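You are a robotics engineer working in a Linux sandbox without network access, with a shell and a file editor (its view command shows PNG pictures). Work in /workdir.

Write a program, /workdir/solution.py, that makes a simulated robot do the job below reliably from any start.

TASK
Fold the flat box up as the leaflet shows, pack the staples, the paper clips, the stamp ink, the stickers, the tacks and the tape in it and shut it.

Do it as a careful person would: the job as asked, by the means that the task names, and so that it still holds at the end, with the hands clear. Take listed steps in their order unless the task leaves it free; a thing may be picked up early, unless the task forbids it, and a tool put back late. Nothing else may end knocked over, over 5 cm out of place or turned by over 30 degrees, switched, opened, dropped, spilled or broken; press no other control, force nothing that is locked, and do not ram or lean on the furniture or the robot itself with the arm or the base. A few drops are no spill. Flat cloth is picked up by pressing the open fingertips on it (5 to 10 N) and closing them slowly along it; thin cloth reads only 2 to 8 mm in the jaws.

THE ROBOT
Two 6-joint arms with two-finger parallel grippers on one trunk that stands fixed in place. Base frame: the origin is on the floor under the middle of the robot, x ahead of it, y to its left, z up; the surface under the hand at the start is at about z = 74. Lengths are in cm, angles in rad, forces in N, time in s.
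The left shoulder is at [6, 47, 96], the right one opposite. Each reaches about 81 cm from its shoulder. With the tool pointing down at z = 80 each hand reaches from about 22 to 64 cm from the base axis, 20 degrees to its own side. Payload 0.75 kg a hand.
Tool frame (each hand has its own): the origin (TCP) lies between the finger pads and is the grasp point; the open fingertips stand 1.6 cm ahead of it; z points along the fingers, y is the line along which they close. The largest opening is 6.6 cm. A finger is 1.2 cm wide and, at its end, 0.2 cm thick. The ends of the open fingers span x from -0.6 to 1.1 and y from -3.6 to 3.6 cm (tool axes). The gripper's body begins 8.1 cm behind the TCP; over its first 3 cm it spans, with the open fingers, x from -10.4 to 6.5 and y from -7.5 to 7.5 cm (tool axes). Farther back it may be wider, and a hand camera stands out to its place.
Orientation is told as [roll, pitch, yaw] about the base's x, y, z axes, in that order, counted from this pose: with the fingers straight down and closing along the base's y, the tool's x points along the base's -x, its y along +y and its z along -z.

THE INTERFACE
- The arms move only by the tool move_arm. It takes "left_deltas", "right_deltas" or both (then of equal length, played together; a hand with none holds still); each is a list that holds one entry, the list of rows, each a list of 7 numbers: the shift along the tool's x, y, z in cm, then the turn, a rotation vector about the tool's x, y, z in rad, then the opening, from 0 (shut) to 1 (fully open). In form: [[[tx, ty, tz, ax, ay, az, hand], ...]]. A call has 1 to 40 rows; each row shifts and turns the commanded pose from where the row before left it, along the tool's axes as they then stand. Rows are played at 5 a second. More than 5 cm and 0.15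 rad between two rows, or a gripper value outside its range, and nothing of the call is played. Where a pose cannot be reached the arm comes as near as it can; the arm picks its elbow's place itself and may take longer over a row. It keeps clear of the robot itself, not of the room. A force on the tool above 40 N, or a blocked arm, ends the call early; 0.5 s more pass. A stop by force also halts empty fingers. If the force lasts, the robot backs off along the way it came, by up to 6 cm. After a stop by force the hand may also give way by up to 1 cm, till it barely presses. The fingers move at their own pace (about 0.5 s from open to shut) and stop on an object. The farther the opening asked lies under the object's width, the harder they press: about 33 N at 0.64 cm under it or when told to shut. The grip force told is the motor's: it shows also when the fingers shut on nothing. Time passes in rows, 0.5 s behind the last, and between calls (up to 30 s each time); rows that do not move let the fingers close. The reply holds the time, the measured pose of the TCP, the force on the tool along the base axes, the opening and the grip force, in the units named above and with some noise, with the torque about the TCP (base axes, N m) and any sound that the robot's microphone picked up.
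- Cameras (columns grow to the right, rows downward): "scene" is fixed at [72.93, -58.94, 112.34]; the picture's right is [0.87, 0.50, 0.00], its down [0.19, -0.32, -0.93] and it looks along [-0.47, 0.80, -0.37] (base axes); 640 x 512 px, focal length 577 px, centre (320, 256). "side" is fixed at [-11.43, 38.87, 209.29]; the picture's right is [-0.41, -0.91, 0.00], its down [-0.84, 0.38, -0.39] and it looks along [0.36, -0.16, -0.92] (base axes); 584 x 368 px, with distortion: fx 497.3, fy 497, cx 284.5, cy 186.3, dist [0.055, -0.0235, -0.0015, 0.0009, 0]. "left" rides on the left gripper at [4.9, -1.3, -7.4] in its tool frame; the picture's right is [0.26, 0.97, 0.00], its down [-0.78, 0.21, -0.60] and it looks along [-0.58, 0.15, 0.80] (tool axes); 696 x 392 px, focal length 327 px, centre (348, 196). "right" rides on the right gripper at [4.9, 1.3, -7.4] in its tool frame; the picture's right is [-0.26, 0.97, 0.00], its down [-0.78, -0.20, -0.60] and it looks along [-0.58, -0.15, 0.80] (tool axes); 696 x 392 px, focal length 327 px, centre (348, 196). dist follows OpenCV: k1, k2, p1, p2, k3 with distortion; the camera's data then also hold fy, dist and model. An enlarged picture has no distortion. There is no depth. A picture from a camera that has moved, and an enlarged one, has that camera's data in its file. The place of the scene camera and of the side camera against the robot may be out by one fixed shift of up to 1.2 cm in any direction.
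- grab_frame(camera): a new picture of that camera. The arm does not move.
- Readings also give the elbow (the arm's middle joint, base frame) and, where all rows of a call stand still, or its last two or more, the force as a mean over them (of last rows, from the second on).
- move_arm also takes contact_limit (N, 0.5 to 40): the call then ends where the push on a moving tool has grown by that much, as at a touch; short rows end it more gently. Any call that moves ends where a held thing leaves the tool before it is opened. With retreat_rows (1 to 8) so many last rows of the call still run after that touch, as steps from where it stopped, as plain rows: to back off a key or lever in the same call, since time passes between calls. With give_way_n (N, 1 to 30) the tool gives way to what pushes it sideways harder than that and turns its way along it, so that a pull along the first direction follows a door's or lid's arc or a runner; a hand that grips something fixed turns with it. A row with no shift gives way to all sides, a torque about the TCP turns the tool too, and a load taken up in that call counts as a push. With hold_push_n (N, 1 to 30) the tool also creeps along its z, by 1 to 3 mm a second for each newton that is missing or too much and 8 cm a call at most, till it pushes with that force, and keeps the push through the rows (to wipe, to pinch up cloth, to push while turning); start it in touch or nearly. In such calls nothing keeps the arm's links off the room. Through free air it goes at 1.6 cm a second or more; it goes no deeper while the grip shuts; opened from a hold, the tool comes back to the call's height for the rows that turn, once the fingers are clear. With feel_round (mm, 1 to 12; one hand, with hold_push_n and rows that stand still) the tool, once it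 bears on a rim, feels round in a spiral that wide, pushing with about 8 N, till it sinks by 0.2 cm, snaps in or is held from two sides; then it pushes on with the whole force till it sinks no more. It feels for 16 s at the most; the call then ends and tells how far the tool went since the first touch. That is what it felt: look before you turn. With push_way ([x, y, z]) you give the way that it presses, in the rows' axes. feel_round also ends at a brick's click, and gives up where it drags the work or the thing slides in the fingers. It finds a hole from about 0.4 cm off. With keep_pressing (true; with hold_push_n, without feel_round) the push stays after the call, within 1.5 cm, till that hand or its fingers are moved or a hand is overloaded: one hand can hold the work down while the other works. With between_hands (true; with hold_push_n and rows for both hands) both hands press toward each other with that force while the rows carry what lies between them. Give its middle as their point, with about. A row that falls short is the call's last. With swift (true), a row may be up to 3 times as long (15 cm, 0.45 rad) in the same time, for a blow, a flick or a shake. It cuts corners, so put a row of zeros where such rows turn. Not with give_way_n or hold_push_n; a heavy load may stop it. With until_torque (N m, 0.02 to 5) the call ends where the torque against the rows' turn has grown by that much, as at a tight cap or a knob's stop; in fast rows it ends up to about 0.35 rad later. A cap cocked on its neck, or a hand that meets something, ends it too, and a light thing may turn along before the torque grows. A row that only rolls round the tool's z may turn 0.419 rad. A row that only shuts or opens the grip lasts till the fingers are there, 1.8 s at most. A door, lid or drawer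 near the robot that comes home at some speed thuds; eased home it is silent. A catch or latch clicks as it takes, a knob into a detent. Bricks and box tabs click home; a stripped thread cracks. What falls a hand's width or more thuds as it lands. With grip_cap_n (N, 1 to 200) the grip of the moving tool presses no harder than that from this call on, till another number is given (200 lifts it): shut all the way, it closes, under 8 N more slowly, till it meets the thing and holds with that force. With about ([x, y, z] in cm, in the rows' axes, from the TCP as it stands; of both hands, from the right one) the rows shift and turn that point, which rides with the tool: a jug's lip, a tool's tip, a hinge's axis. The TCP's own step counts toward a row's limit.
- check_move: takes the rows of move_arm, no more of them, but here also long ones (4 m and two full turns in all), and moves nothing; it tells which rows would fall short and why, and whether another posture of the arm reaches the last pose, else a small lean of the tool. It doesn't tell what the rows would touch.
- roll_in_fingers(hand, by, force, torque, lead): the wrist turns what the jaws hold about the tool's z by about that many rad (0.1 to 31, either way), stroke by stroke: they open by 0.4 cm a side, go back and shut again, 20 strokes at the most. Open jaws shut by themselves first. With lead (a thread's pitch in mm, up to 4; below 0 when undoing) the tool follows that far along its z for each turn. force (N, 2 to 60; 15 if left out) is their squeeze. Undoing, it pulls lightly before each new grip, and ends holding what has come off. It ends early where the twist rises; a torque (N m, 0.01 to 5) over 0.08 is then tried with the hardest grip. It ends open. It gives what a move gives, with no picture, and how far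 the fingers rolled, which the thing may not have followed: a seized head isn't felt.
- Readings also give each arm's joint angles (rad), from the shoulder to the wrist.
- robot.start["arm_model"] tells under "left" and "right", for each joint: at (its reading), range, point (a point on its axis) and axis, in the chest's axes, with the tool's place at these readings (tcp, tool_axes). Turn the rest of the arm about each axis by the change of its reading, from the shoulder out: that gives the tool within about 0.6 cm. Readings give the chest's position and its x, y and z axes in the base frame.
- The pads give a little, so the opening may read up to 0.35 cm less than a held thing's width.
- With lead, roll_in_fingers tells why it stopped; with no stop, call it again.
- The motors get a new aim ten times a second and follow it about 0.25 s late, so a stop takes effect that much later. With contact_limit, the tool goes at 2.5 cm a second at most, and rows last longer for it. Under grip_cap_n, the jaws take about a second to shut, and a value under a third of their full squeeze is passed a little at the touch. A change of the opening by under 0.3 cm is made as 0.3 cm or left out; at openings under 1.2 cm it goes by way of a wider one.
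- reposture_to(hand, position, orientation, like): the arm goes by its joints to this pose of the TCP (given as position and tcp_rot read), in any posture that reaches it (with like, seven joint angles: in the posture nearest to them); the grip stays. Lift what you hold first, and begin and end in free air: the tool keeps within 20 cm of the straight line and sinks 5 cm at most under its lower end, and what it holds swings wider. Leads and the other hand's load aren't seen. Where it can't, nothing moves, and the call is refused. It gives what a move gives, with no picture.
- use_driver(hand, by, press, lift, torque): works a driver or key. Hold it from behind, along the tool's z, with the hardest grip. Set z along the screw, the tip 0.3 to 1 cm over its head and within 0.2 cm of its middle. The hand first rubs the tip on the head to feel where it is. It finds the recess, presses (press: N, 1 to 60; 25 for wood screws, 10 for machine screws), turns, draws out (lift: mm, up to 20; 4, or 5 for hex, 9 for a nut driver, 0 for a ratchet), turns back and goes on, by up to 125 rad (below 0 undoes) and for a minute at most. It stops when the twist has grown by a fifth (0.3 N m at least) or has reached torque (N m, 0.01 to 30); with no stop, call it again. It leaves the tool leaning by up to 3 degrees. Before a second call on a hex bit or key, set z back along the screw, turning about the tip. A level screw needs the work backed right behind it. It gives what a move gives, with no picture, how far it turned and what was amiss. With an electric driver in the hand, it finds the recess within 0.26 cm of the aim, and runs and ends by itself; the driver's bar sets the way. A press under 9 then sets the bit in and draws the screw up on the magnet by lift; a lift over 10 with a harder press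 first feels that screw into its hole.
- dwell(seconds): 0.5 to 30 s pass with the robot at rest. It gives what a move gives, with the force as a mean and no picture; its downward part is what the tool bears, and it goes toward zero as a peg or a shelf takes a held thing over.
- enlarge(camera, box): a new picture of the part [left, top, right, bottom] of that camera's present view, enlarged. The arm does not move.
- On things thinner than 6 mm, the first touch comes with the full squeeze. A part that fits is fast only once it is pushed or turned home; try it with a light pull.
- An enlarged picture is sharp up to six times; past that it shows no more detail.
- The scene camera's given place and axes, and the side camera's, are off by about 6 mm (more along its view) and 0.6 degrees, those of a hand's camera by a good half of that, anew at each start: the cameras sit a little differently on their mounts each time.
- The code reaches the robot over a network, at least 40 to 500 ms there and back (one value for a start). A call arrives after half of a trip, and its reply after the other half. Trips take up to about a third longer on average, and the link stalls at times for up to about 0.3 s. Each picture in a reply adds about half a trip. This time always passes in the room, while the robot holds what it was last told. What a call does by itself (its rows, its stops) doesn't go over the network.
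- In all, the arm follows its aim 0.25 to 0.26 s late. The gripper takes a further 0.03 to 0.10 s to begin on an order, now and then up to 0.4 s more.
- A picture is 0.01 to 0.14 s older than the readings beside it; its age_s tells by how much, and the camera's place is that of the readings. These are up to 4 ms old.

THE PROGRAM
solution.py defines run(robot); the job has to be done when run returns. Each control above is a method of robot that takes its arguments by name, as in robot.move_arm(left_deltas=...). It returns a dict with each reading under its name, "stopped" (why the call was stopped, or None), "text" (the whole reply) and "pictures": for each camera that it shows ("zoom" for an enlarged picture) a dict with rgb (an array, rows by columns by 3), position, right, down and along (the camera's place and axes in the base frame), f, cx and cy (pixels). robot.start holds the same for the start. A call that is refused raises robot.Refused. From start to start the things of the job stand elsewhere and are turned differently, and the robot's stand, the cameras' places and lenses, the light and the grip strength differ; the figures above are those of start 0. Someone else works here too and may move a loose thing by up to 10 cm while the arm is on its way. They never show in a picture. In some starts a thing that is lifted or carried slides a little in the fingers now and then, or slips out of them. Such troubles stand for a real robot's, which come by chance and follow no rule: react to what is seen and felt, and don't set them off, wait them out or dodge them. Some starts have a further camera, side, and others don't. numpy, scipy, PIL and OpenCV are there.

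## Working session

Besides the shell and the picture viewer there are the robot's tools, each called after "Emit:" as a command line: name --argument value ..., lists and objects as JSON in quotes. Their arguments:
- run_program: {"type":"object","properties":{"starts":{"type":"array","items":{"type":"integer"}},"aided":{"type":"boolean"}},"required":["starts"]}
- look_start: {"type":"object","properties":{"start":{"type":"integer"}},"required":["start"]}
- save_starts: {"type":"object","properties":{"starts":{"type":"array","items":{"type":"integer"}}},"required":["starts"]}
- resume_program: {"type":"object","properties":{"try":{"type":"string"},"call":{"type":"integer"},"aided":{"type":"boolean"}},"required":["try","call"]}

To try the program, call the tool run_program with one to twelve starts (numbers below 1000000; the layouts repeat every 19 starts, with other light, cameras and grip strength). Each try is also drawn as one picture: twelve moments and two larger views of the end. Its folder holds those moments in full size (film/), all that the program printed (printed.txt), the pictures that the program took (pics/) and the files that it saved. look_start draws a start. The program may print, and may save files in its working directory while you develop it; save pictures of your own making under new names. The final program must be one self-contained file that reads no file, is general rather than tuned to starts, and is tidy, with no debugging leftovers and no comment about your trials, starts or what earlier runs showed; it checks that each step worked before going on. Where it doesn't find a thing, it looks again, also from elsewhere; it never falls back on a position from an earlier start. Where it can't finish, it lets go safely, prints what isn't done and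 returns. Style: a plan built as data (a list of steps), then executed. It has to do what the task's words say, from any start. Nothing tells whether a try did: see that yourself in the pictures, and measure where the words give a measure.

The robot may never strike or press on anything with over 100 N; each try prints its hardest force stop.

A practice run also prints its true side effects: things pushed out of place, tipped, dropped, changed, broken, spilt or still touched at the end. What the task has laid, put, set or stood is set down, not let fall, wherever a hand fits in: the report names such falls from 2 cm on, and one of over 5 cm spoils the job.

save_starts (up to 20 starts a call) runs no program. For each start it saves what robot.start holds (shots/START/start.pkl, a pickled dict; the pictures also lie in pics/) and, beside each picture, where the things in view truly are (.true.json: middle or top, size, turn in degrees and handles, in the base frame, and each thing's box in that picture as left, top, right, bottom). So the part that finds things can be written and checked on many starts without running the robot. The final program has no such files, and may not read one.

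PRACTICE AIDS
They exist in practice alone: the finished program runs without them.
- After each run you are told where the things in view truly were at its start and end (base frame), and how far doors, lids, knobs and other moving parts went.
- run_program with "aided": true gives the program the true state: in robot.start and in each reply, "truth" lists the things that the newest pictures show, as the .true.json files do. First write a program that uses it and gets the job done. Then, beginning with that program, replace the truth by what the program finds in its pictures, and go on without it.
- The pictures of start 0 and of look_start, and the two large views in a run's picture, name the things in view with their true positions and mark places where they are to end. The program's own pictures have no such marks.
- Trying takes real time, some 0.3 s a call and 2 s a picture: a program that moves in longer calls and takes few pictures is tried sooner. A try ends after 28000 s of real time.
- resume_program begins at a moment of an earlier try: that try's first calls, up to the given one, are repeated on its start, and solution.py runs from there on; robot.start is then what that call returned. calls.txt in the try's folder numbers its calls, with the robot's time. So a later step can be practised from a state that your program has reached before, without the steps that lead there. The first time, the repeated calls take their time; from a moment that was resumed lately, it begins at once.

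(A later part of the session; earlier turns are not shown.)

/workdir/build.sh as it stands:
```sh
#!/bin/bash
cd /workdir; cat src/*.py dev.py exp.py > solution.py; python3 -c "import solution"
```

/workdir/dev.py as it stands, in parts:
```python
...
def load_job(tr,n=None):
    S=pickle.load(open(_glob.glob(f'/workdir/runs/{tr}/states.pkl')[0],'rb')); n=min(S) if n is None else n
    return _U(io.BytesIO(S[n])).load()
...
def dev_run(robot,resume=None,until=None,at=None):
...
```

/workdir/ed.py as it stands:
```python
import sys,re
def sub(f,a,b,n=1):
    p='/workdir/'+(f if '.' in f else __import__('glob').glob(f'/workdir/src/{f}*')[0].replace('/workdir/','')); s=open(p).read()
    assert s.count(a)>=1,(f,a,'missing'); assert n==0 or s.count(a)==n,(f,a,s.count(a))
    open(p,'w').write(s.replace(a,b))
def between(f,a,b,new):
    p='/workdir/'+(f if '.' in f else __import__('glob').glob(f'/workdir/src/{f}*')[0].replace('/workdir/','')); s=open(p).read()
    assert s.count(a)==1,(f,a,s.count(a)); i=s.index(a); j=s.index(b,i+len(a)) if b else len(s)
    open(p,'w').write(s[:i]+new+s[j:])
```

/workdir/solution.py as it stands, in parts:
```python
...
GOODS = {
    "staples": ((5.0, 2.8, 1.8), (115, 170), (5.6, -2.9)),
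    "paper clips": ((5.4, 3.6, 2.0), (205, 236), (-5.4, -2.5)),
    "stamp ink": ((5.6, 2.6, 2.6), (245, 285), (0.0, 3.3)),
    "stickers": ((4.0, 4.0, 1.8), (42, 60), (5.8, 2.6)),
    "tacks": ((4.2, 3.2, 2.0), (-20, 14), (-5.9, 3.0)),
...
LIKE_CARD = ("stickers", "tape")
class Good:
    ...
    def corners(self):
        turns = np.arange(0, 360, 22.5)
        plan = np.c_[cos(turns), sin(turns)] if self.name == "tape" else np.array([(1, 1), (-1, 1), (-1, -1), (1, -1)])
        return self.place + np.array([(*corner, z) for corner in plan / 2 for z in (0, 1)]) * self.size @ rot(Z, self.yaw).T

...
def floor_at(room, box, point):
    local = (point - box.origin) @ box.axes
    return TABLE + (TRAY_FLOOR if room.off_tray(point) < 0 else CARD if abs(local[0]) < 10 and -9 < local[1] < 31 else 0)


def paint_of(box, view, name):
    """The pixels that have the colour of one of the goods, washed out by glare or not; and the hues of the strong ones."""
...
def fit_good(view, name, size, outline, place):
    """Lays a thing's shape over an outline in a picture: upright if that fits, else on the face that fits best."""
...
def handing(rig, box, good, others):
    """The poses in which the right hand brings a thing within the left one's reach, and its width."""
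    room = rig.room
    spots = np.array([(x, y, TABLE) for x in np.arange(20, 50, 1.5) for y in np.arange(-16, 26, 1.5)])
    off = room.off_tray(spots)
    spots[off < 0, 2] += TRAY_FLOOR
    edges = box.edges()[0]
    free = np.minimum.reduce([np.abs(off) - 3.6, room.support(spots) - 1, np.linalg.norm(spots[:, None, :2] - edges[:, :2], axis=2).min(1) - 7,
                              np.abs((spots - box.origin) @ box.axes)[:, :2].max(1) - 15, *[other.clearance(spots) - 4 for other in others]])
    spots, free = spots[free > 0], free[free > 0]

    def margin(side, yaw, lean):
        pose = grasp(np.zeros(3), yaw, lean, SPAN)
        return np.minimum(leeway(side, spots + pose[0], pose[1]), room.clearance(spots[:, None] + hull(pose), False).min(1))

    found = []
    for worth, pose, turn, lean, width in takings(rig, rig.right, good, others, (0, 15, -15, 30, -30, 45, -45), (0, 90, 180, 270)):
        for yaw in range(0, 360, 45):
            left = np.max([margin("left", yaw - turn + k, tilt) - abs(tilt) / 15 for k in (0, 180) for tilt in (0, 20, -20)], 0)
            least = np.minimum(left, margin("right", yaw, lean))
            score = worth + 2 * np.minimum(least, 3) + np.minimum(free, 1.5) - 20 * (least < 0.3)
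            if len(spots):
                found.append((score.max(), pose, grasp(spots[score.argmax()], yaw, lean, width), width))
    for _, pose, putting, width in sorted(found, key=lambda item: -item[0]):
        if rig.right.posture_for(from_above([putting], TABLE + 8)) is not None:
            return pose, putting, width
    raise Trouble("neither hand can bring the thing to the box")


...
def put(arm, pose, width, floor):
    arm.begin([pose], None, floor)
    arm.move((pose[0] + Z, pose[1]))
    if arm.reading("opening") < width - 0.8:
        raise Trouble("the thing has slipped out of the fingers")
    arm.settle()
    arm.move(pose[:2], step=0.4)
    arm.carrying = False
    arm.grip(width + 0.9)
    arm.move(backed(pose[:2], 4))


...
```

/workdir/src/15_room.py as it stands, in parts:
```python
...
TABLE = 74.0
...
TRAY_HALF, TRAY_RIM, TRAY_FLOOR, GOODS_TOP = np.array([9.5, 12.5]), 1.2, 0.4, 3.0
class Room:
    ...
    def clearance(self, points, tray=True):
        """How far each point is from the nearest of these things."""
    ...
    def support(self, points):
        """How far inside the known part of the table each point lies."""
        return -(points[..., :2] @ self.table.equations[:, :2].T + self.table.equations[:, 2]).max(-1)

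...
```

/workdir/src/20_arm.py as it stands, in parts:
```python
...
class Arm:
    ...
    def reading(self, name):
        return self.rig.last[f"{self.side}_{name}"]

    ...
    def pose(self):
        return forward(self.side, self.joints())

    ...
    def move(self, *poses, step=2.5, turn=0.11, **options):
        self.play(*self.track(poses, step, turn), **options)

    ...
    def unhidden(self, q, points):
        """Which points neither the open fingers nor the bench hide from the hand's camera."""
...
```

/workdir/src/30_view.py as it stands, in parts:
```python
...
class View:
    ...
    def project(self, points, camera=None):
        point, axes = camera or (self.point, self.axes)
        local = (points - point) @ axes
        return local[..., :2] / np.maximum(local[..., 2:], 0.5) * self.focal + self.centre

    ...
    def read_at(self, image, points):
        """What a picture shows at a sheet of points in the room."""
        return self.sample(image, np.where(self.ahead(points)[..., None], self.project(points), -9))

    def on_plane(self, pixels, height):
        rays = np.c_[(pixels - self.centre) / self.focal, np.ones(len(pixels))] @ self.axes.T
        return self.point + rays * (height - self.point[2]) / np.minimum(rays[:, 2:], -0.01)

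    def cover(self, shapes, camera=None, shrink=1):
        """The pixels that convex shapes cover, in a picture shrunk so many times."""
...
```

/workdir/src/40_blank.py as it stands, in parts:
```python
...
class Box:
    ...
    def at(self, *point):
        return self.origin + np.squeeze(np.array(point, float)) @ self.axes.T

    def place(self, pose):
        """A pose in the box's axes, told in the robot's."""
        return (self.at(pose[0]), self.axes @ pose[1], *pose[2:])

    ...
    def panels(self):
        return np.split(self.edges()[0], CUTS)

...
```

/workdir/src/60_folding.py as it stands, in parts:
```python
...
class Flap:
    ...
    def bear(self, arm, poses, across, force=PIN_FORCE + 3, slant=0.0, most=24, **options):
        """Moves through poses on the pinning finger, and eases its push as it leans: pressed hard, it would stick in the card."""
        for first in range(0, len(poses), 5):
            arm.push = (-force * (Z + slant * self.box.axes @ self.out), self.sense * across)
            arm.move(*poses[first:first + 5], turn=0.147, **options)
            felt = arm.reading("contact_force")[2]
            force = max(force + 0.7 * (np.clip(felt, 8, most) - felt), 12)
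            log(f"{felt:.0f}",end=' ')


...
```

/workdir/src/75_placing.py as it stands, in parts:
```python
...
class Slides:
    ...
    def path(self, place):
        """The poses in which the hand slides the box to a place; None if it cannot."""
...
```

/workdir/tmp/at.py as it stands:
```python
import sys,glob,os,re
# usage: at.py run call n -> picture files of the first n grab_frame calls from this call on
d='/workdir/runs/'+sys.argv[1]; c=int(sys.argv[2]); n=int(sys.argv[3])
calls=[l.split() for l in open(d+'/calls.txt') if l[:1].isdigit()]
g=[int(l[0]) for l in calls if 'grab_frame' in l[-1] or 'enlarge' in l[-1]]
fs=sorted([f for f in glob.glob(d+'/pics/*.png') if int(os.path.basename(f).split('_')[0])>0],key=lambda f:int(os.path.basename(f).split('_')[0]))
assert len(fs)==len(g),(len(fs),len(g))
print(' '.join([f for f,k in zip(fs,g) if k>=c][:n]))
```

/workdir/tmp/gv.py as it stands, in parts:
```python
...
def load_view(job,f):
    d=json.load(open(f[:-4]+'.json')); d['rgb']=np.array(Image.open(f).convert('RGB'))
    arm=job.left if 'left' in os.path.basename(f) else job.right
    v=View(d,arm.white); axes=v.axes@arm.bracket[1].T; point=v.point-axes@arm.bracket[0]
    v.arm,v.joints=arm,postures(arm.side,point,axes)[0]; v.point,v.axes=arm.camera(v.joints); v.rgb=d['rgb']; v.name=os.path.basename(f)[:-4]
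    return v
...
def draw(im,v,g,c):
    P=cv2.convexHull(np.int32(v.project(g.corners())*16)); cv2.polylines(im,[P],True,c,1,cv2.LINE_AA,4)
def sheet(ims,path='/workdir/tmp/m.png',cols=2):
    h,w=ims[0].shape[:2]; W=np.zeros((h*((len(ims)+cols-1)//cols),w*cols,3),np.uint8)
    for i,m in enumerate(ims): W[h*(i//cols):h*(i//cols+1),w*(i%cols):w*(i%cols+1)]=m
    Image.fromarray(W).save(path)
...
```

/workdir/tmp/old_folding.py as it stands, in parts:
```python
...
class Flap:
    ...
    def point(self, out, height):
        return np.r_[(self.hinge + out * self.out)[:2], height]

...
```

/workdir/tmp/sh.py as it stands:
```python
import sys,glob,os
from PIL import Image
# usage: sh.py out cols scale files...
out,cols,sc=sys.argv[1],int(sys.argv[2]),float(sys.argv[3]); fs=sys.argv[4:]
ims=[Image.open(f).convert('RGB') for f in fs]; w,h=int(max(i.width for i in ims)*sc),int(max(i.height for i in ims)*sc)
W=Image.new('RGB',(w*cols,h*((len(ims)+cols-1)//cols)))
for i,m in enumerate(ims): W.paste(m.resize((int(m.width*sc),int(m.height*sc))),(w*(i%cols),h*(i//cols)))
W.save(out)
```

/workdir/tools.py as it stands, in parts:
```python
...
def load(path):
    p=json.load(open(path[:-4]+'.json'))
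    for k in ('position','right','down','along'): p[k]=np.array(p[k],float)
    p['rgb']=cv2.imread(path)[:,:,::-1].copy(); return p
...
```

```bash
cd /workdir; python3 tmp/sh.py tmp/m.png 2 0.9 $(python3 tmp/at.py 116_start14 662 3;  python3 tmp/at.py 116_start9 782 1); python3 tmp/at.py 116_start14 662 3; python3 tmp/at.py 116_start9 782 1; sed -n 1,118p src/70_goods.py
```

```text
/workdir/runs/116_start14/pics/728_right.png /workdir/runs/116_start14/pics/749_right.png /workdir/runs/116_start14/pics/755_right.png
/workdir/runs/116_start9/pics/851_right.png
# ---------------------------------------------------------------- the goods

# Length, width and height; the span of hues; the place in the box.
GOODS = {
    "staples": ((5.0, 2.8, 1.8), (115, 170), (5.6, -2.9)),
    "paper clips": ((5.4, 3.6, 2.0), (205, 236), (-5.4, -2.5)),
    "stamp ink": ((5.6, 2.6, 2.6), (245, 285), (0.0, 3.3)),
    "stickers": ((4.0, 4.0, 1.8), (42, 60), (5.8, 2.6)),
    "tacks": ((4.2, 3.2, 2.0), (-20, 14), (-5.9, 3.0)),
    "tape": ((4.2, 4.2, 1.8), (33, 42), (0.2, -2.2)),
}
LIKE_CARD = ("stickers", "tape")


class Good:
    """One of the goods as it was seen: the middle of its foot, its yaw, and its size as it lies."""

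    sure = False  # Whether the whole of it was in sight.

    def __init__(self, name, place, yaw, size):
        self.name, self.place, self.yaw, self.size = name, np.array(place, float), yaw, np.array(size)

    def corners(self):
        turns = np.arange(0, 360, 22.5)
        plan = np.c_[cos(turns), sin(turns)] if self.name == "tape" else np.array([(1, 1), (-1, 1), (-1, -1), (1, -1)])
        return self.place + np.array([(*corner, z) for corner in plan / 2 for z in (0, 1)]) * self.size @ rot(Z, self.yaw).T

    def clearance(self, points):
        local = np.abs((points - self.place) @ rot(Z, self.yaw)) - self.size * [0.5, 0.5, 1]
        return local.max(-1)

    def turned_from(self, other):
        alike = 90 if self.size[0] == self.size[1] else 180
        return 0.0 if self.name == "tape" else (self.yaw - other.yaw + alike / 2) % alike - alike / 2

    def differs(self, other):
        return abs(self.turned_from(other)) > 12 or np.linalg.norm(self.place - other.place) > 1.0 or self.size[2] != other.size[2]

    def move_with(self, taking, putting):
        turn = putting[1] @ taking[1].T
        self.place = putting[0] + turn @ (self.place - taking[0])
        self.yaw += np.degrees(turn_of(turn)[2])

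    def inside(self, box):
        """Whether it lies in the box, clear of where the lid's wings and flap will come."""
        return bool(np.all(np.abs((self.corners() - box.origin) @ box.axes) < [9.4, 7.6, 5.0]))


def floor_at(room, box, point):
    local = (point - box.origin) @ box.axes
    return TABLE + (TRAY_FLOOR if room.off_tray(point) < 0 else CARD if abs(local[0]) < 10 and -9 < local[1] < 31 else 0)


def paint_of(box, view, name):
    """The pixels that have the colour of one of the goods, washed out by glare or not; and the hues of the strong ones."""
    low, high = GOODS[name][1]
    hue, strength, value = cv2.split(cv2.cvtColor(view.colour, cv2.COLOR_RGB2HSV))
    hue, strong = (hue + 40) % 360 - 40, (strength > 0.32) & (value > 0.17)
    if name in LIKE_CARD:
        card = cv2.dilate(view.cover(box.panels()), np.ones((7, 7), np.uint8)) > 0
        if np.any(card & strong):
            strong &= ~card | (strength > np.median(strength[card & strong]) + 0.09) & (value > 0.5)
        painted = strong & (hue > low - 5) & (hue < high + 5) | (value > 1.0) & (strength > 0.08) & (hue > low - 15) & (hue < high + 5)
    else:
        painted = (hue > low) & (hue < high) & (strong | (strength > 0.15) & (strength * value > 0.115))
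    return cv2.morphologyEx(np.uint8(painted), cv2.MORPH_OPEN, np.ones((2, 2), np.uint8)), np.where(strong, hue, np.nan)


def spot_good(room, box, view, name):
    """One of the goods as a hand's picture shows it; None where it does not show."""
    size, (low, high), _ = GOODS[name]
    painted, hue = paint_of(box, view, name)
    reach = int(0.7 * view.focal / (view.point[2] - TABLE)) * 2 + 1
    count, labels = cv2.connectedComponents(cv2.dilate(painted, cv2.getStructuringElement(cv2.MORPH_ELLIPSE, (reach, reach))))
    found = []
    for label in range(1, count):
        rows, columns = np.nonzero((labels == label) & (painted > 0))
        outline, hues = cv2.convexHull(np.int32(np.c_[columns, rows])), hue[rows, columns]
        ground, hues = view.on_plane(outline[:, 0], TABLE + 1.4), hues[~np.isnan(hues)]
        middle = (ground.min(0) + ground.max(0)) / 2
        possible = room.support(middle) > -10 and room.clearance(middle, False) > 0
        if possible and 4 < cv2.contourArea(np.float32(ground[:, :2])) < 60 and (len(hues) < 0.3 * len(rows) or low < np.median(hues) < high):
            good, fit = fit_good(view, name, size, outline, [*middle[:2], floor_at(room, box, middle)])
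            centre = good.place + np.array([[(x, y, size[2]) for x, y in product((-0.6, 0, 0.6), repeat=2)]])
            if fit > 0.5 and (name not in LIKE_CARD or (name == "tape") == (view.read_at(painted, centre).mean() < 0.2)):
                around = np.r_[good.corners() + 0.1 * (good.corners() - good.place), ground]
                whole = np.all(np.abs(view.project(around) - view.centre) < view.size / 2 - 2) and view.arm.unhidden(view.joints + view.arm.offset, around).all()
                good.sure = bool(whole and fit > (0.84 if good.size[2] == size[2] else 0.9))
                good.fit=fit #dev
                found.append((fit, good))
    return max(found, key=lambda item: item[0])[1] if found else None


def fit_good(view, name, size, outline, place):
    """Lays a thing's shape over an outline in a picture: upright if that fits, else on the face that fits best."""
    outline = np.float32(outline)

    def overlap(pose, lying):
        shape = cv2.convexHull(np.float32(view.project(Good(name, [*pose[:2], place[2]], pose[2], lying).corners())))
        common = cv2.intersectConvexConvex(shape, outline)[0]
        return common / (cv2.contourArea(shape) + cv2.contourArea(outline) - common)

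    faces = [size] if name == "tape" else [size, (size[0], size[2], size[1]), (size[1], size[2], size[0])]
    fits = [(*climb(lambda pose: overlap(pose, lying), [*place[:2], yaw], [0.5, 0.5, 15], 0.1), lying)
            for lying in faces for yaw in (0, 45, 90, 135)]
    pose, fit, lying = max(fits, key=lambda item: item[1] + 0.06 * (item[2] is size))
    return Good(name, [*pose[:2], place[2]], pose[2], lying), fit


def grasp(place, yaw, lean, opening):
    """The pose that holds a thing standing at a place, leaning along it."""
    axes = rot(Z, yaw) @ rot(Y, lean) @ DOWN
    return (*by_tip(place + Z * (0.5 + 0.7 * abs(sin(lean))) + 0.4 * abs(sin(lean)) * axes[:, 2] * [1, 1, 0], axes), opening)


def takings(rig, arm, good, others, leans, turns=(0, 180)):
    """The ways in which an arm can take a thing, the best first: (worth, pose, turn, lean, width)."""
    found = []
```

View /workdir/tmp/m.png

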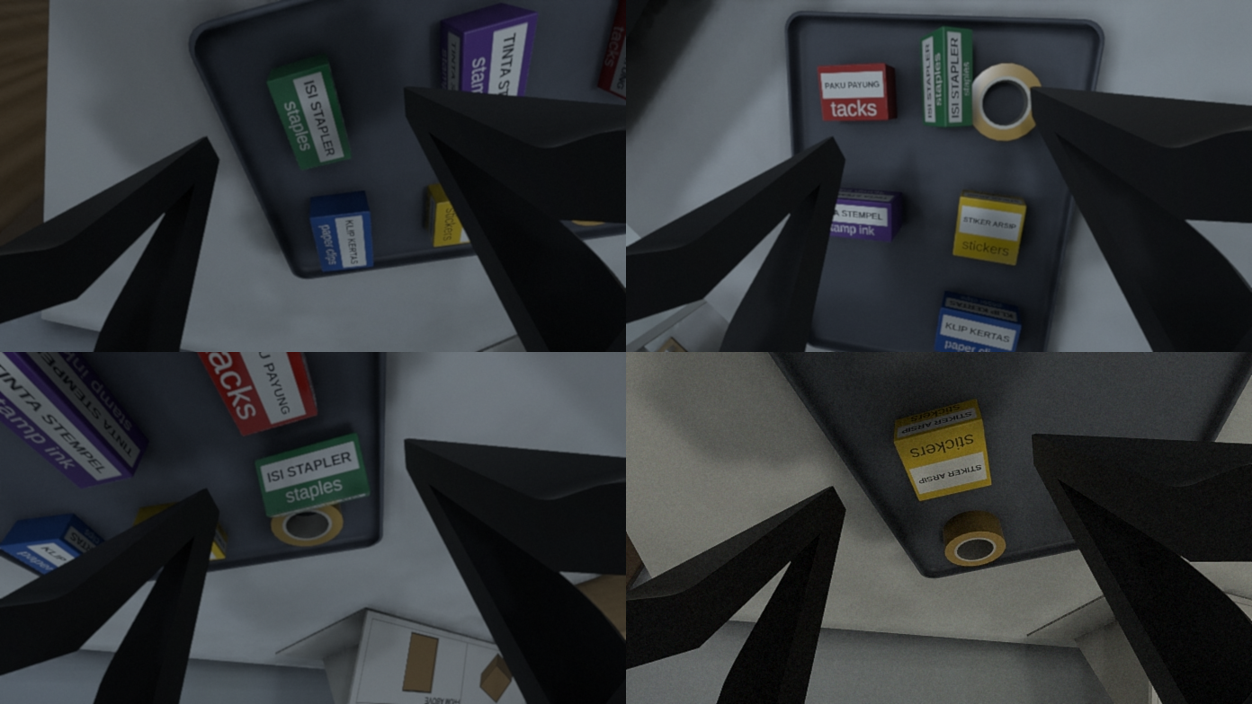

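```bash
cd /workdir; cat > e_.py <<'E'
from ed import *
between('70','def paint_of(','def fit_good(','''def paint_of(box, view, name, spare):
    """The pixels that have the colour of one of the goods, washed out by glare or not; and the hues of the strong ones."""
    low, high = GOODS[name][1]
    hue, strength, value = cv2.split(cv2.cvtColor(view.colour, cv2.COLOR_RGB2HSV))
    hue, strong = (hue + 40) % 360 - 40, (strength > 0.32) & (value > 0.17)
    if name in LIKE_CARD:
        card = cv2.dilate(view.cover(box.panels()), np.ones((7, 7), np.uint8)) > 0
        if np.any(card & strong):
            strong &= ~card | (strength > np.median(strength[card & strong]) + 0.09) & (value > 0.5)
        painted = strong & (hue > low - spare) & (hue < high + spare) | (value > 1.0) & (strength > 0.08) & (hue > low - 15) & (hue < high + 5)
    else:
        painted = (hue > low) & (hue < high) & (strong | (strength > 0.15) & (strength * value > 0.115))
    return cv2.morphologyEx(np.uint8(painted), cv2.MORPH_OPEN, np.ones((2, 2), np.uint8)), np.where(strong, hue, np.nan)


def patches(box, view, name):
    """The outlines of the patches that may be one of the goods, each with the painted pixels; a neighbour of a like colour is parted off."""
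    (low, high), found = GOODS[name][1], {}
    for spare, bridge in ((5, 0.7), (5, 0.1), (0, 0.7))[:3 if name in LIKE_CARD else 1]:
        painted, hue = paint_of(box, view, name, spare)
        reach = int(bridge * view.focal / (view.point[2] - TABLE)) * 2 + 1
        count, labels = cv2.connectedComponents(cv2.dilate(painted, cv2.getStructuringElement(cv2.MORPH_ELLIPSE, (reach, reach))))
        for label in range(1, count):
            rows, columns = np.nonzero((labels == label) & (painted > 0))
            hues = hue[rows, columns][~np.isnan(hue[rows, columns])]
            if len(hues) < 0.3 * len(rows) or low < np.median(hues) < high:
                outline = cv2.convexHull(np.int32(np.c_[columns, rows]))
                found.setdefault(tuple(np.array(cv2.boundingRect(outline)) // 3), (outline, painted))
    return found.values()


def spot_good(room, box, view, name):
    """One of the goods as a hand's picture shows it; None where it does not show."""
    size, found = GOODS[name][0], []
    for outline, painted in patches(box, view, name):
        ground = view.on_plane(outline[:, 0], TABLE + 1.4)
        middle = (ground.min(0) + ground.max(0)) / 2
        if room.support(middle) > -10 and room.clearance(middle, False) > 0 and 4 < cv2.contourArea(np.float32(ground[:, :2])) < 60:
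            good, fit = fit_good(view, name, size, outline, [*middle[:2], floor_at(room, box, middle)])
            centre = good.place + np.array([[(x, y, size[2]) for x, y in product((-0.6, 0, 0.6), repeat=2)]])
            if fit > 0.5 and (name not in LIKE_CARD or (name == "tape") == (view.read_at(painted, centre).mean() < 0.2)):
                around = np.r_[good.corners() + 0.1 * (good.corners() - good.place), ground]
                whole = np.all(np.abs(view.project(around) - view.centre) < view.size / 2 - 2) and view.arm.unhidden(view.joints + view.arm.offset, around).all()
                good.sure = bool(whole and fit > (0.84 if good.size[2] == size[2] else 0.9))
                good.fit=fit #dev
                found.append((fit, good))
    return max(found, key=lambda item: item[0])[1] if found else None


''')
sub('70',"""    spots[off < 0, 2] += TRAY_FLOOR
""","""    spots[off < 0, 2] += TRAY_FLOOR
    off = off if len(others) == len(GOODS) - 1 else np.maximum(off, 0)
""")
sub('70',"""    arm.move((pose[0] + Z, pose[1]))
""","""    arm.move((pose[0] + 4 * Z, pose[1]))
    arm.move((pose[0] + Z, pose[1]), step=0.6, contact_limit=22)
""")
sub('60',"""        for first in range(0, len(poses), 5):
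            arm.push = (-force * (Z + slant * self.box.axes @ self.out), self.sense * across)
            arm.move(*poses[first:first + 5], turn=0.147, **options)
            felt = arm.reading("contact_force")[2]
""","""        felt = 0
        for part in [poses[first:first + 5] for first in range(0, len(poses), 5)] + [None]:
            if not part and felt < 27:
                break
            arm.push = (-force * (Z + slant * self.box.axes @ self.out), self.sense * across)
            arm.move(*part or poses[-1:], turn=0.147, **options)
            felt = arm.reading("contact_force")[2]
""")
E
python3 e_.py; cat > exp.py <<'E'
def run(robot):
    dev_run(robot)
E
./build.sh; cat > tmp/gall.py <<'E'
import sys; sys.path[:0]=['/workdir/tmp']
from gv import *
import subprocess,time
run,snap=sys.argv[1],int(sys.argv[2]); job=load_job(run,snap)[0]
fs=subprocess.check_output(['python3','/workdir/tmp/at.py',run,sys.argv[3],sys.argv[4]],text=True).split(); ims=[]
for f in fs:
    v=load_view(job,f); im=v.rgb.copy(); t=time.time(); s=''
    for k,n in enumerate(GOODS):
        g=spot_good(job.room,job.box,v,n)
        if g: draw(im,v,g,[(0,255,0),(0,128,255),(255,0,255),(255,255,0),(255,0,0),(0,255,255)][k]); s+=f" {n[:4]}{g.fit:.2f}{'S'*g.sure}({g.place[0]:.1f},{g.place[1]:.1f})"
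    print(v.name,f'{time.time()-t:.1f}s',s); ims.append(im)
sheet(ims[:6])
E
python3 tmp/gall.py 116_start9 781 782 12; python3 tmp/gall.py 116_start14 657 657 7
```

```text
Traceback (most recent call last):
  File "/workdir/tmp/gall.py", line 4, in <module>
    run,snap=sys.argv[1],int(sys.argv[2]); job=load_job(run,snap)[0]
                                               ~~~~~~~~^^^^^^^^^^
  File "/workdir/solution.py", line 2433, in load_job
    return _U(io.BytesIO(S[n])).load()
                         ~^^^
KeyError: 781
Traceback (most recent call last):
  File "/workdir/tmp/gall.py", line 4, in <module>
    run,snap=sys.argv[1],int(sys.argv[2]); job=load_job(run,snap)[0]
                                               ~~~~~~~~^^^^^^^^^^
  File "/workdir/solution.py", line 2433, in load_job
    return _U(io.BytesIO(S[n])).load()
                         ~^^^
KeyError: 657
```

```bash
cd /workdir; python3 -c "
import pickle
for s in (9,14): print(sorted(pickle.load(open(f'runs/116_start{s}/states.pkl','rb'))))"; sed -i 's/n=min(S) if n is None else n/n=min(S) if n is None else max(k for k in S if k<=n)/' dev.py; ./build.sh; python3 tmp/gall.py 116_start9 781 782 12; python3 tmp/gall.py 116_start14 661 657 7
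```

```text
[0, 97, 114, 207, 287, 301, 315, 342, 354, 379, 413, 436, 495, 560, 618, 665, 694, 748, 777, 864, 890, 940, 944, 989]
[0, 80, 97, 181, 247, 274, 288, 302, 329, 352, 383, 407, 467, 538, 597, 656, 740, 815, 859, 888, 921, 948, 954, 999]
851_right 0.2s  stic0.95S(45.1,-7.8) tape0.95S(51.2,-2.4)
854_right 0.1s  stic0.93S(45.3,-7.9)
860_right 0.2s  stic0.95S(45.1,-7.7) tape0.94S(51.3,-2.4)
864_right 0.1s  stic0.94S(45.2,-7.9)
870_right 0.3s  stic0.95S(45.1,-7.7) tape0.93S(51.4,-2.2)
873_right 0.1s  stic0.94S(45.2,-7.9)
879_right 0.1s  stic0.94S(45.1,-7.9) tape0.79(51.1,-2.5)
897_left 0.1s  tack0.98(45.5,4.1)
899_left 0.1s  tack0.97S(45.5,4.3) tape0.80(27.7,2.2)
902_right 0.1s 
904_right 0.1s  stic0.82(28.4,1.1) tack0.95(45.4,3.9)
907_left 0.2s  stic0.98S(27.8,1.7) tack0.66(45.2,3.0) tape0.97S(51.3,-2.8)
720_right 0.2s  stap0.88(40.6,-18.7) pape0.88S(47.3,-12.5) stam0.90(35.0,-12.7) stic0.90(41.7,-6.6)
722_right 0.2s  stap0.93S(40.4,-18.4) pape0.78(46.9,-12.3) stic0.62(42.8,-8.2)
728_right 0.2s  stap0.94S(40.5,-18.3) pape0.87S(47.3,-12.1) stam0.65(35.0,-12.1) stic0.58(42.9,-7.6)
749_right 0.2s  stap0.86S(33.4,-2.2) pape0.84(47.1,-12.7) stam0.75(35.4,-12.8) stic0.92S(42.0,-6.9) tack0.91(29.8,-6.8) tape0.89(36.7,-0.6)
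755_right 0.2s  stap0.88S(34.0,-1.7) pape0.74(46.8,-13.9) stam0.82(36.2,-12.0) tack0.67(31.3,-5.8)
762_right 0.3s  stap0.88S(33.9,-1.7) pape0.78(46.8,-13.8) stam0.74(36.9,-11.6) tack0.52(32.1,-5.3) tape0.63(37.8,0.2)
782_left 0.1s  stap0.97S(28.9,7.5) stic0.52(39.7,-5.8)
```

Emit:
run_program --starts '[21,37,22,32,26,1,4,5,6,8,10,12]' --aided true

```text
start 21: the program ran to its end; ended at 1804 s after 1046 calls; force stops 0; side effects: none; picture: runs/119_start21/film.png
truly, at the start (base frame, cm): flat box middle [42.9, 16.9, 74.1], turned -11.0 degrees; staples middle [49.1, -31.4, 75.3], turned 63.0 degrees; flat box inside top [43.0, 17.1, 74.3], turned -11.0 degrees; paper clips middle [53.4, -23.8, 75.4], turned 56.0 degrees; stamp ink middle [42.3, -27.5, 75.7], turned 62.0 degrees; stickers middle [46.7, -19.9, 75.3], turned 58.0 degrees; tacks middle [35.5, -23.7, 75.4], turned 65.0 degrees; tape middle [39.9, -16.0, 75.3], turned 57.0 degrees; flat box front wall middle [40.9, 5.8, 74.1], turned to -0.0 degrees (shut 90.0, open 0.0); flat box wall top middle [40.3, 2.8, 74.1], turned to -0.0 degrees (shut 90.0, open 0.0); flat box left front ear middle [28.3, 8.2, 74.1], turned to -0.0 degrees (shut 90.0, open 0.0); flat box inner wall middle [39.8, 0.0, 74.1], turned to -0.0 degrees (shut 90.0, open 0.0); grey goods tray middle [44.5, -23.7, 74.6], turned 60.0 degrees; flat box left side middle [30.3, 19.3, 74.1], turned to 0.0 degrees (shut 90.0, open 0.0); flat box right front ear middle [53.5, 3.5, 74.1], turned to -0.0 degrees (shut 90.0, open 0.0); flat box right side middle [55.5, 14.6, 74.1], turned to 0.0 degrees (shut 90.0, open 0.0)
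truly, at the end (base frame, cm): flat box middle [36.9, 14.5, 74.1], turned 3.0 degrees; staples middle [42.9, 11.9, 75.2], turned -176.0 degrees; paper clips middle [31.8, 11.8, 75.3], turned -177.0 degrees; stamp ink middle [36.9, 17.9, 75.6], turned -177.0 degrees; stickers middle [42.1, 17.0, 75.2], turned -177.0 degrees; tacks middle [31.3, 17.0, 75.3], turned 3.0 degrees; tape middle [36.8, 12.4, 75.2], turned 96.0 degrees; flat box lid flap middle [35.6, 41.7, 85.9], turned to 65.0 degrees (shut 90.0, open 0.0); flat box left lid wing middle [26.5, 33.9, 81.1], turned to 97.3 degrees (shut 90.0, open 0.0); flat box lid middle [35.9, 35.2, 79.2], turned to 26.8 degrees (shut 90.0, open 0.0); flat box right lid wing middle [45.4, 34.8, 81.1], turned to 96.0 degrees (shut 90.0, open 0.0); grey goods tray middle [44.5, -23.7, 74.6], turned 60.0 degrees; flat box left back ear middle [29.2, 22.7, 76.8], turned to 84.0 degrees (shut 90.0, open 0.0); flat box back wall middle [36.3, 25.8, 74.4], turned to 6.4 degrees (shut 90.0, open 0.0); flat box right back ear middle [43.8, 23.6, 76.9], turned to 80.4 degrees (shut 90.0, open 0.0); flat box left side middle [26.8, 14.0, 76.8], turned to 89.8 degrees (shut 90.0, open 0.0)
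truly, parts that move: flat box front wall turns from 90 (shut) to 0 (open) degrees: -0 at the start, -0.2 to 90.5 on the way, 89.5 at the end; flat box wall top turns from 90 (shut) to 0 (open) degrees: -0 at the start, -0 to 97.4 on the way, 80.6 at the end; flat box left front ear turns from 90 (shut) to 0 (open) degrees: -0 at the start, -68 to 150.6 on the way, 89.6 at the end; flat box inner wall turns from 90 (shut) to 0 (open) degrees: -0 at the start, -0 to 109.7 on the way, 98.5 at the end; flat box left side turns from 90 (shut) to 0 (open) degrees: 0 at the start, 0 to 157.2 on the way, 89.8 at the end; flat box right front ear turns from 90 (shut) to 0 (open) degrees: -0 at the start, -67.4 to 150.3 on the way, 89.9 at the end; flat box right side turns from 90 (shut) to 0 (open) degrees: 0 at the start, 0 to 157.6 on the way, 88.7 at the end; flat box left back ear turns from 90 (shut) to 0 (open) degrees: 0 at the start, -67.9 to 147 on the way, 84 at the end

start 37: the program ran to its end; ended at 1257 s after 780 calls; force stops 0; side effects: none; picture: runs/119_start37/film.png
truly, at the start (base frame, cm): flat box middle [47.1, 18.3, 74.1], turned -6.0 degrees; staples middle [69.9, -18.8, 75.3], turned 125.0 degrees; flat box inside top [47.1, 18.5, 74.3], turned -6.0 degrees; paper clips middle [65.2, -11.4, 75.4], turned 118.0 degrees; stamp ink middle [63.4, -23.0, 75.7], turned 124.0 degrees; stickers middle [58.6, -15.6, 75.3], turned 120.0 degrees; tacks middle [56.8, -27.2, 75.4], turned 127.0 degrees; tape middle [52.1, -19.8, 75.3], turned 119.0 degrees; flat box left front ear middle [33.3, 8.4, 74.1], turned to -0.0 degrees (shut 90.0, open 0.0); flat box left side middle [34.4, 19.6, 74.1], turned to 0.0 degrees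 (shut 90.0, open 0.0); flat box wall top middle [45.7, 4.1, 74.1], turned to -0.0 degrees (shut 90.0, open 0.0); flat box front wall middle [46.0, 7.1, 74.1], turned to -0.0 degrees (shut 90.0, open 0.0); flat box inner wall middle [45.4, 1.2, 74.1], turned to -0.0 degrees (shut 90.0, open 0.0); grey goods tray middle [61.0, -19.3, 74.6], turned 122.0 degrees; flat box left back ear middle [35.5, 30.8, 74.1], turned to 0.0 degrees (shut 90.0, open 0.0); flat box back wall middle [48.3, 29.6, 74.1], turned to -0.0 degrees (shut 90.0, open 0.0)
truly, at the end (base frame, cm): flat box middle [37.3, 19.9, 74.2], turned 2.0 degrees; staples middle [42.7, 17.2, 75.2], turned -178.0 degrees; flat box inside top [37.3, 20.1, 74.3], turned 2.0 degrees; paper clips middle [65.2, -11.4, 75.4], turned 118.0 degrees; stamp ink middle [63.4, -23.0, 75.7], turned 124.0 degrees; stickers middle [58.6, -15.6, 75.3], turned 120.0 degrees; tacks middle [56.8, -27.2, 75.4], turned 127.0 degrees; tape middle [52.1, -19.8, 75.3], turned 119.0 degrees; flat box left lid wing middle [27.0, 42.0, 76.2], turned to 93.3 degrees (shut 90.0, open 0.0); flat box left back ear middle [29.7, 28.4, 76.8], turned to 82.3 degrees (shut 90.0, open 0.0); flat box lid middle [36.6, 42.0, 74.1], turned to 0.0 degrees (shut 90.0, open 0.0); flat box lid flap middle [36.3, 51.2, 76.1], turned to 61.1 degrees (shut 90.0, open 0.0); flat box right lid wing middle [46.2, 42.7, 76.2], turned to 92.6 degrees (shut 90.0, open 0.0); flat box back wall middle [36.9, 31.2, 74.2], turned to -0.0 degrees (shut 90.0, open 0.0); flat box right back ear middle [44.3, 28.8, 76.9], turned to 83.0 degrees (shut 90.0, open 0.0); flat box left side middle [27.1, 19.6, 76.8], turned to 89.6 degrees (shut 90.0, open 0.0)
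truly, parts that move: flat box left front ear turns from 90 (shut) to 0 (open) degrees: -0 at the start, -30.1 to 148.3 on the way, 89.6 at the end; flat box left side turns from 90 (shut) to 0 (open) degrees: 0 at the start, 0 to 147.3 on the way, 89.6 at the end; flat box wall top turns from 90 (shut) to 0 (open) degrees: -0 at the start, -0.1 to 104.5 on the way, 81.3 at the end; flat box front wall turns from 90 (shut) to 0 (open) degrees: -0 at the start, -0.2 to 90.6 on the way, 89.5 at the end; flat box inner wall turns from 90 (shut) to 0 (open) degrees: -0 at the start, -0 to 108.2 on the way, 97.8 at the end; flat box left back ear turns from 90 (shut) to 0 (open) degrees: 0 at the start, -30 to 148 on the way, 82.3 at the end; flat box back wall turns from 90 (shut) to 0 (open) degrees: -0 at the start, -1 to 1.2 on the way, -0 at the end; flat box left lid wing turns from 90 (shut) to 0 (open) degrees: 0 at the start, 0 to 160.2 on the way, 93.3 at the end

start 22: the program ran to its end; ended at 1881 s after 1086 calls; force stops 0; side effects: none; picture: runs/119_start22/film.png
truly, at the start (base frame, cm): flat box middle [31.6, 20.8, 74.1], turned -1.0 degrees; staples middle [37.9, -10.6, 75.3], turned -121.0 degrees; flat box inside top [31.6, 21.0, 74.3], turned -1.0 degrees; paper clips middle [33.0, -17.8, 75.4], turned -128.0 degrees; stamp ink middle [44.4, -14.9, 75.7], turned -122.0 degrees; stickers middle [39.5, -22.2, 75.3], turned -126.0 degrees; tacks middle [50.9, -19.3, 75.4], turned -119.0 degrees; tape middle [45.9, -26.6, 75.3], turned -127.0 degrees; flat box front wall middle [31.5, 9.5, 74.1], turned to -0.0 degrees (shut 90.0, open 0.0); flat box wall top middle [31.4, 6.5, 74.1], turned to -0.0 degrees (shut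 90.0, open 0.0); flat box inner wall middle [31.4, 3.5, 74.1], turned to -0.0 degrees (shut 90.0, open 0.0); flat box right front ear middle [44.3, 9.4, 74.1], turned to -0.0 degrees (shut 90.0, open 0.0); flat box left front ear middle [18.7, 9.7, 74.1], turned to -0.0 degrees (shut 90.0, open 0.0); flat box right side middle [44.4, 20.6, 74.1], turned to 0.0 degrees (shut 90.0, open 0.0); flat box left side middle [18.8, 20.9, 74.1], turned to 0.0 degrees (shut 90.0, open 0.0); flat box back wall middle [31.7, 32.1, 74.1], turned to -0.0 degrees (shut 90.0, open 0.0)
truly, at the end (base frame, cm): flat box middle [38.7, 15.9, 74.1], turned 1.0 degrees; staples middle [43.8, 12.9, 75.2], turned 179.0 degrees; paper clips middle [33.4, 13.2, 75.3], turned 180.0 degrees; stamp ink middle [38.4, 19.5, 75.6], turned -179.0 degrees; stickers middle [44.4, 18.4, 75.2], turned -90.0 degrees; tacks middle [32.8, 18.7, 75.3], turned -179.0 degrees; tape middle [38.5, 13.8, 75.2], turned -140.0 degrees; flat box left back ear middle [31.3, 24.1, 76.8], turned to 89.5 degrees (shut 90.0, open 0.0); flat box back wall middle [38.5, 24.7, 76.8], turned to 87.8 degrees (shut 90.0, open 0.0); grey goods tray middle [41.9, -18.6, 74.6], turned -124.0 degrees; flat box right back ear middle [45.8, 24.4, 76.8], turned to 89.5 degrees (shut 90.0, open 0.0); flat box lid middle [38.7, 16.6, 79.1], turned to 94.5 degrees (shut 90.0, open 0.0); flat box left lid wing middle [29.3, 16.2, 77.1], turned to 97.8 degrees (shut 90.0, open 0.0); flat box left side middle [28.5, 15.7, 76.8], turned to 89.7 degrees (shut 90.0, open 0.0); flat box right lid wing middle [48.1, 16.5, 77.1], turned to 97.2 degrees (shut 90.0, open 0.0); flat box right side middle [48.9, 16.1, 76.8], turned to 90.0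 degrees (shut 90.0, open 0.0)
truly, parts that move: flat box front wall turns from 90 (shut) to 0 (open) degrees: -0 at the start, -0.2 to 90.5 on the way, 89.5 at the end; flat box wall top turns from 90 (shut) to 0 (open) degrees: -0 at the start, -0.1 to 97.2 on the way, 80.3 at the end; flat box inner wall turns from 90 (shut) to 0 (open) degrees: -0 at the start, -0 to 109.7 on the way, 98.8 at the end; flat box right front ear turns from 90 (shut) to 0 (open) degrees: -0 at the start, -78.9 to 149.9 on the way, 89.6 at the end; flat box left front ear turns from 90 (shut) to 0 (open) degrees: -0 at the start, -52 to 149.4 on the way, 89.6 at the end; flat box right side turns from 90 (shut) to 0 (open) degrees: 0 at the start, 0 to 161.6 on the way, 90 at the end; flat box left side turns from 90 (shut) to 0 (open) degrees: 0 at the start, 0 to 153 on the way, 89.7 at the end; flat box back wall turns from 90 (shut) to 0 (open) degrees: -0 at the start, -1.5 to 90.5 on the way, 87.8 at the end

start 32: the program ran to its end; ended at 1601 s after 1034 calls; force stops 0; side effects: none; picture: runs/119_start32/film.png
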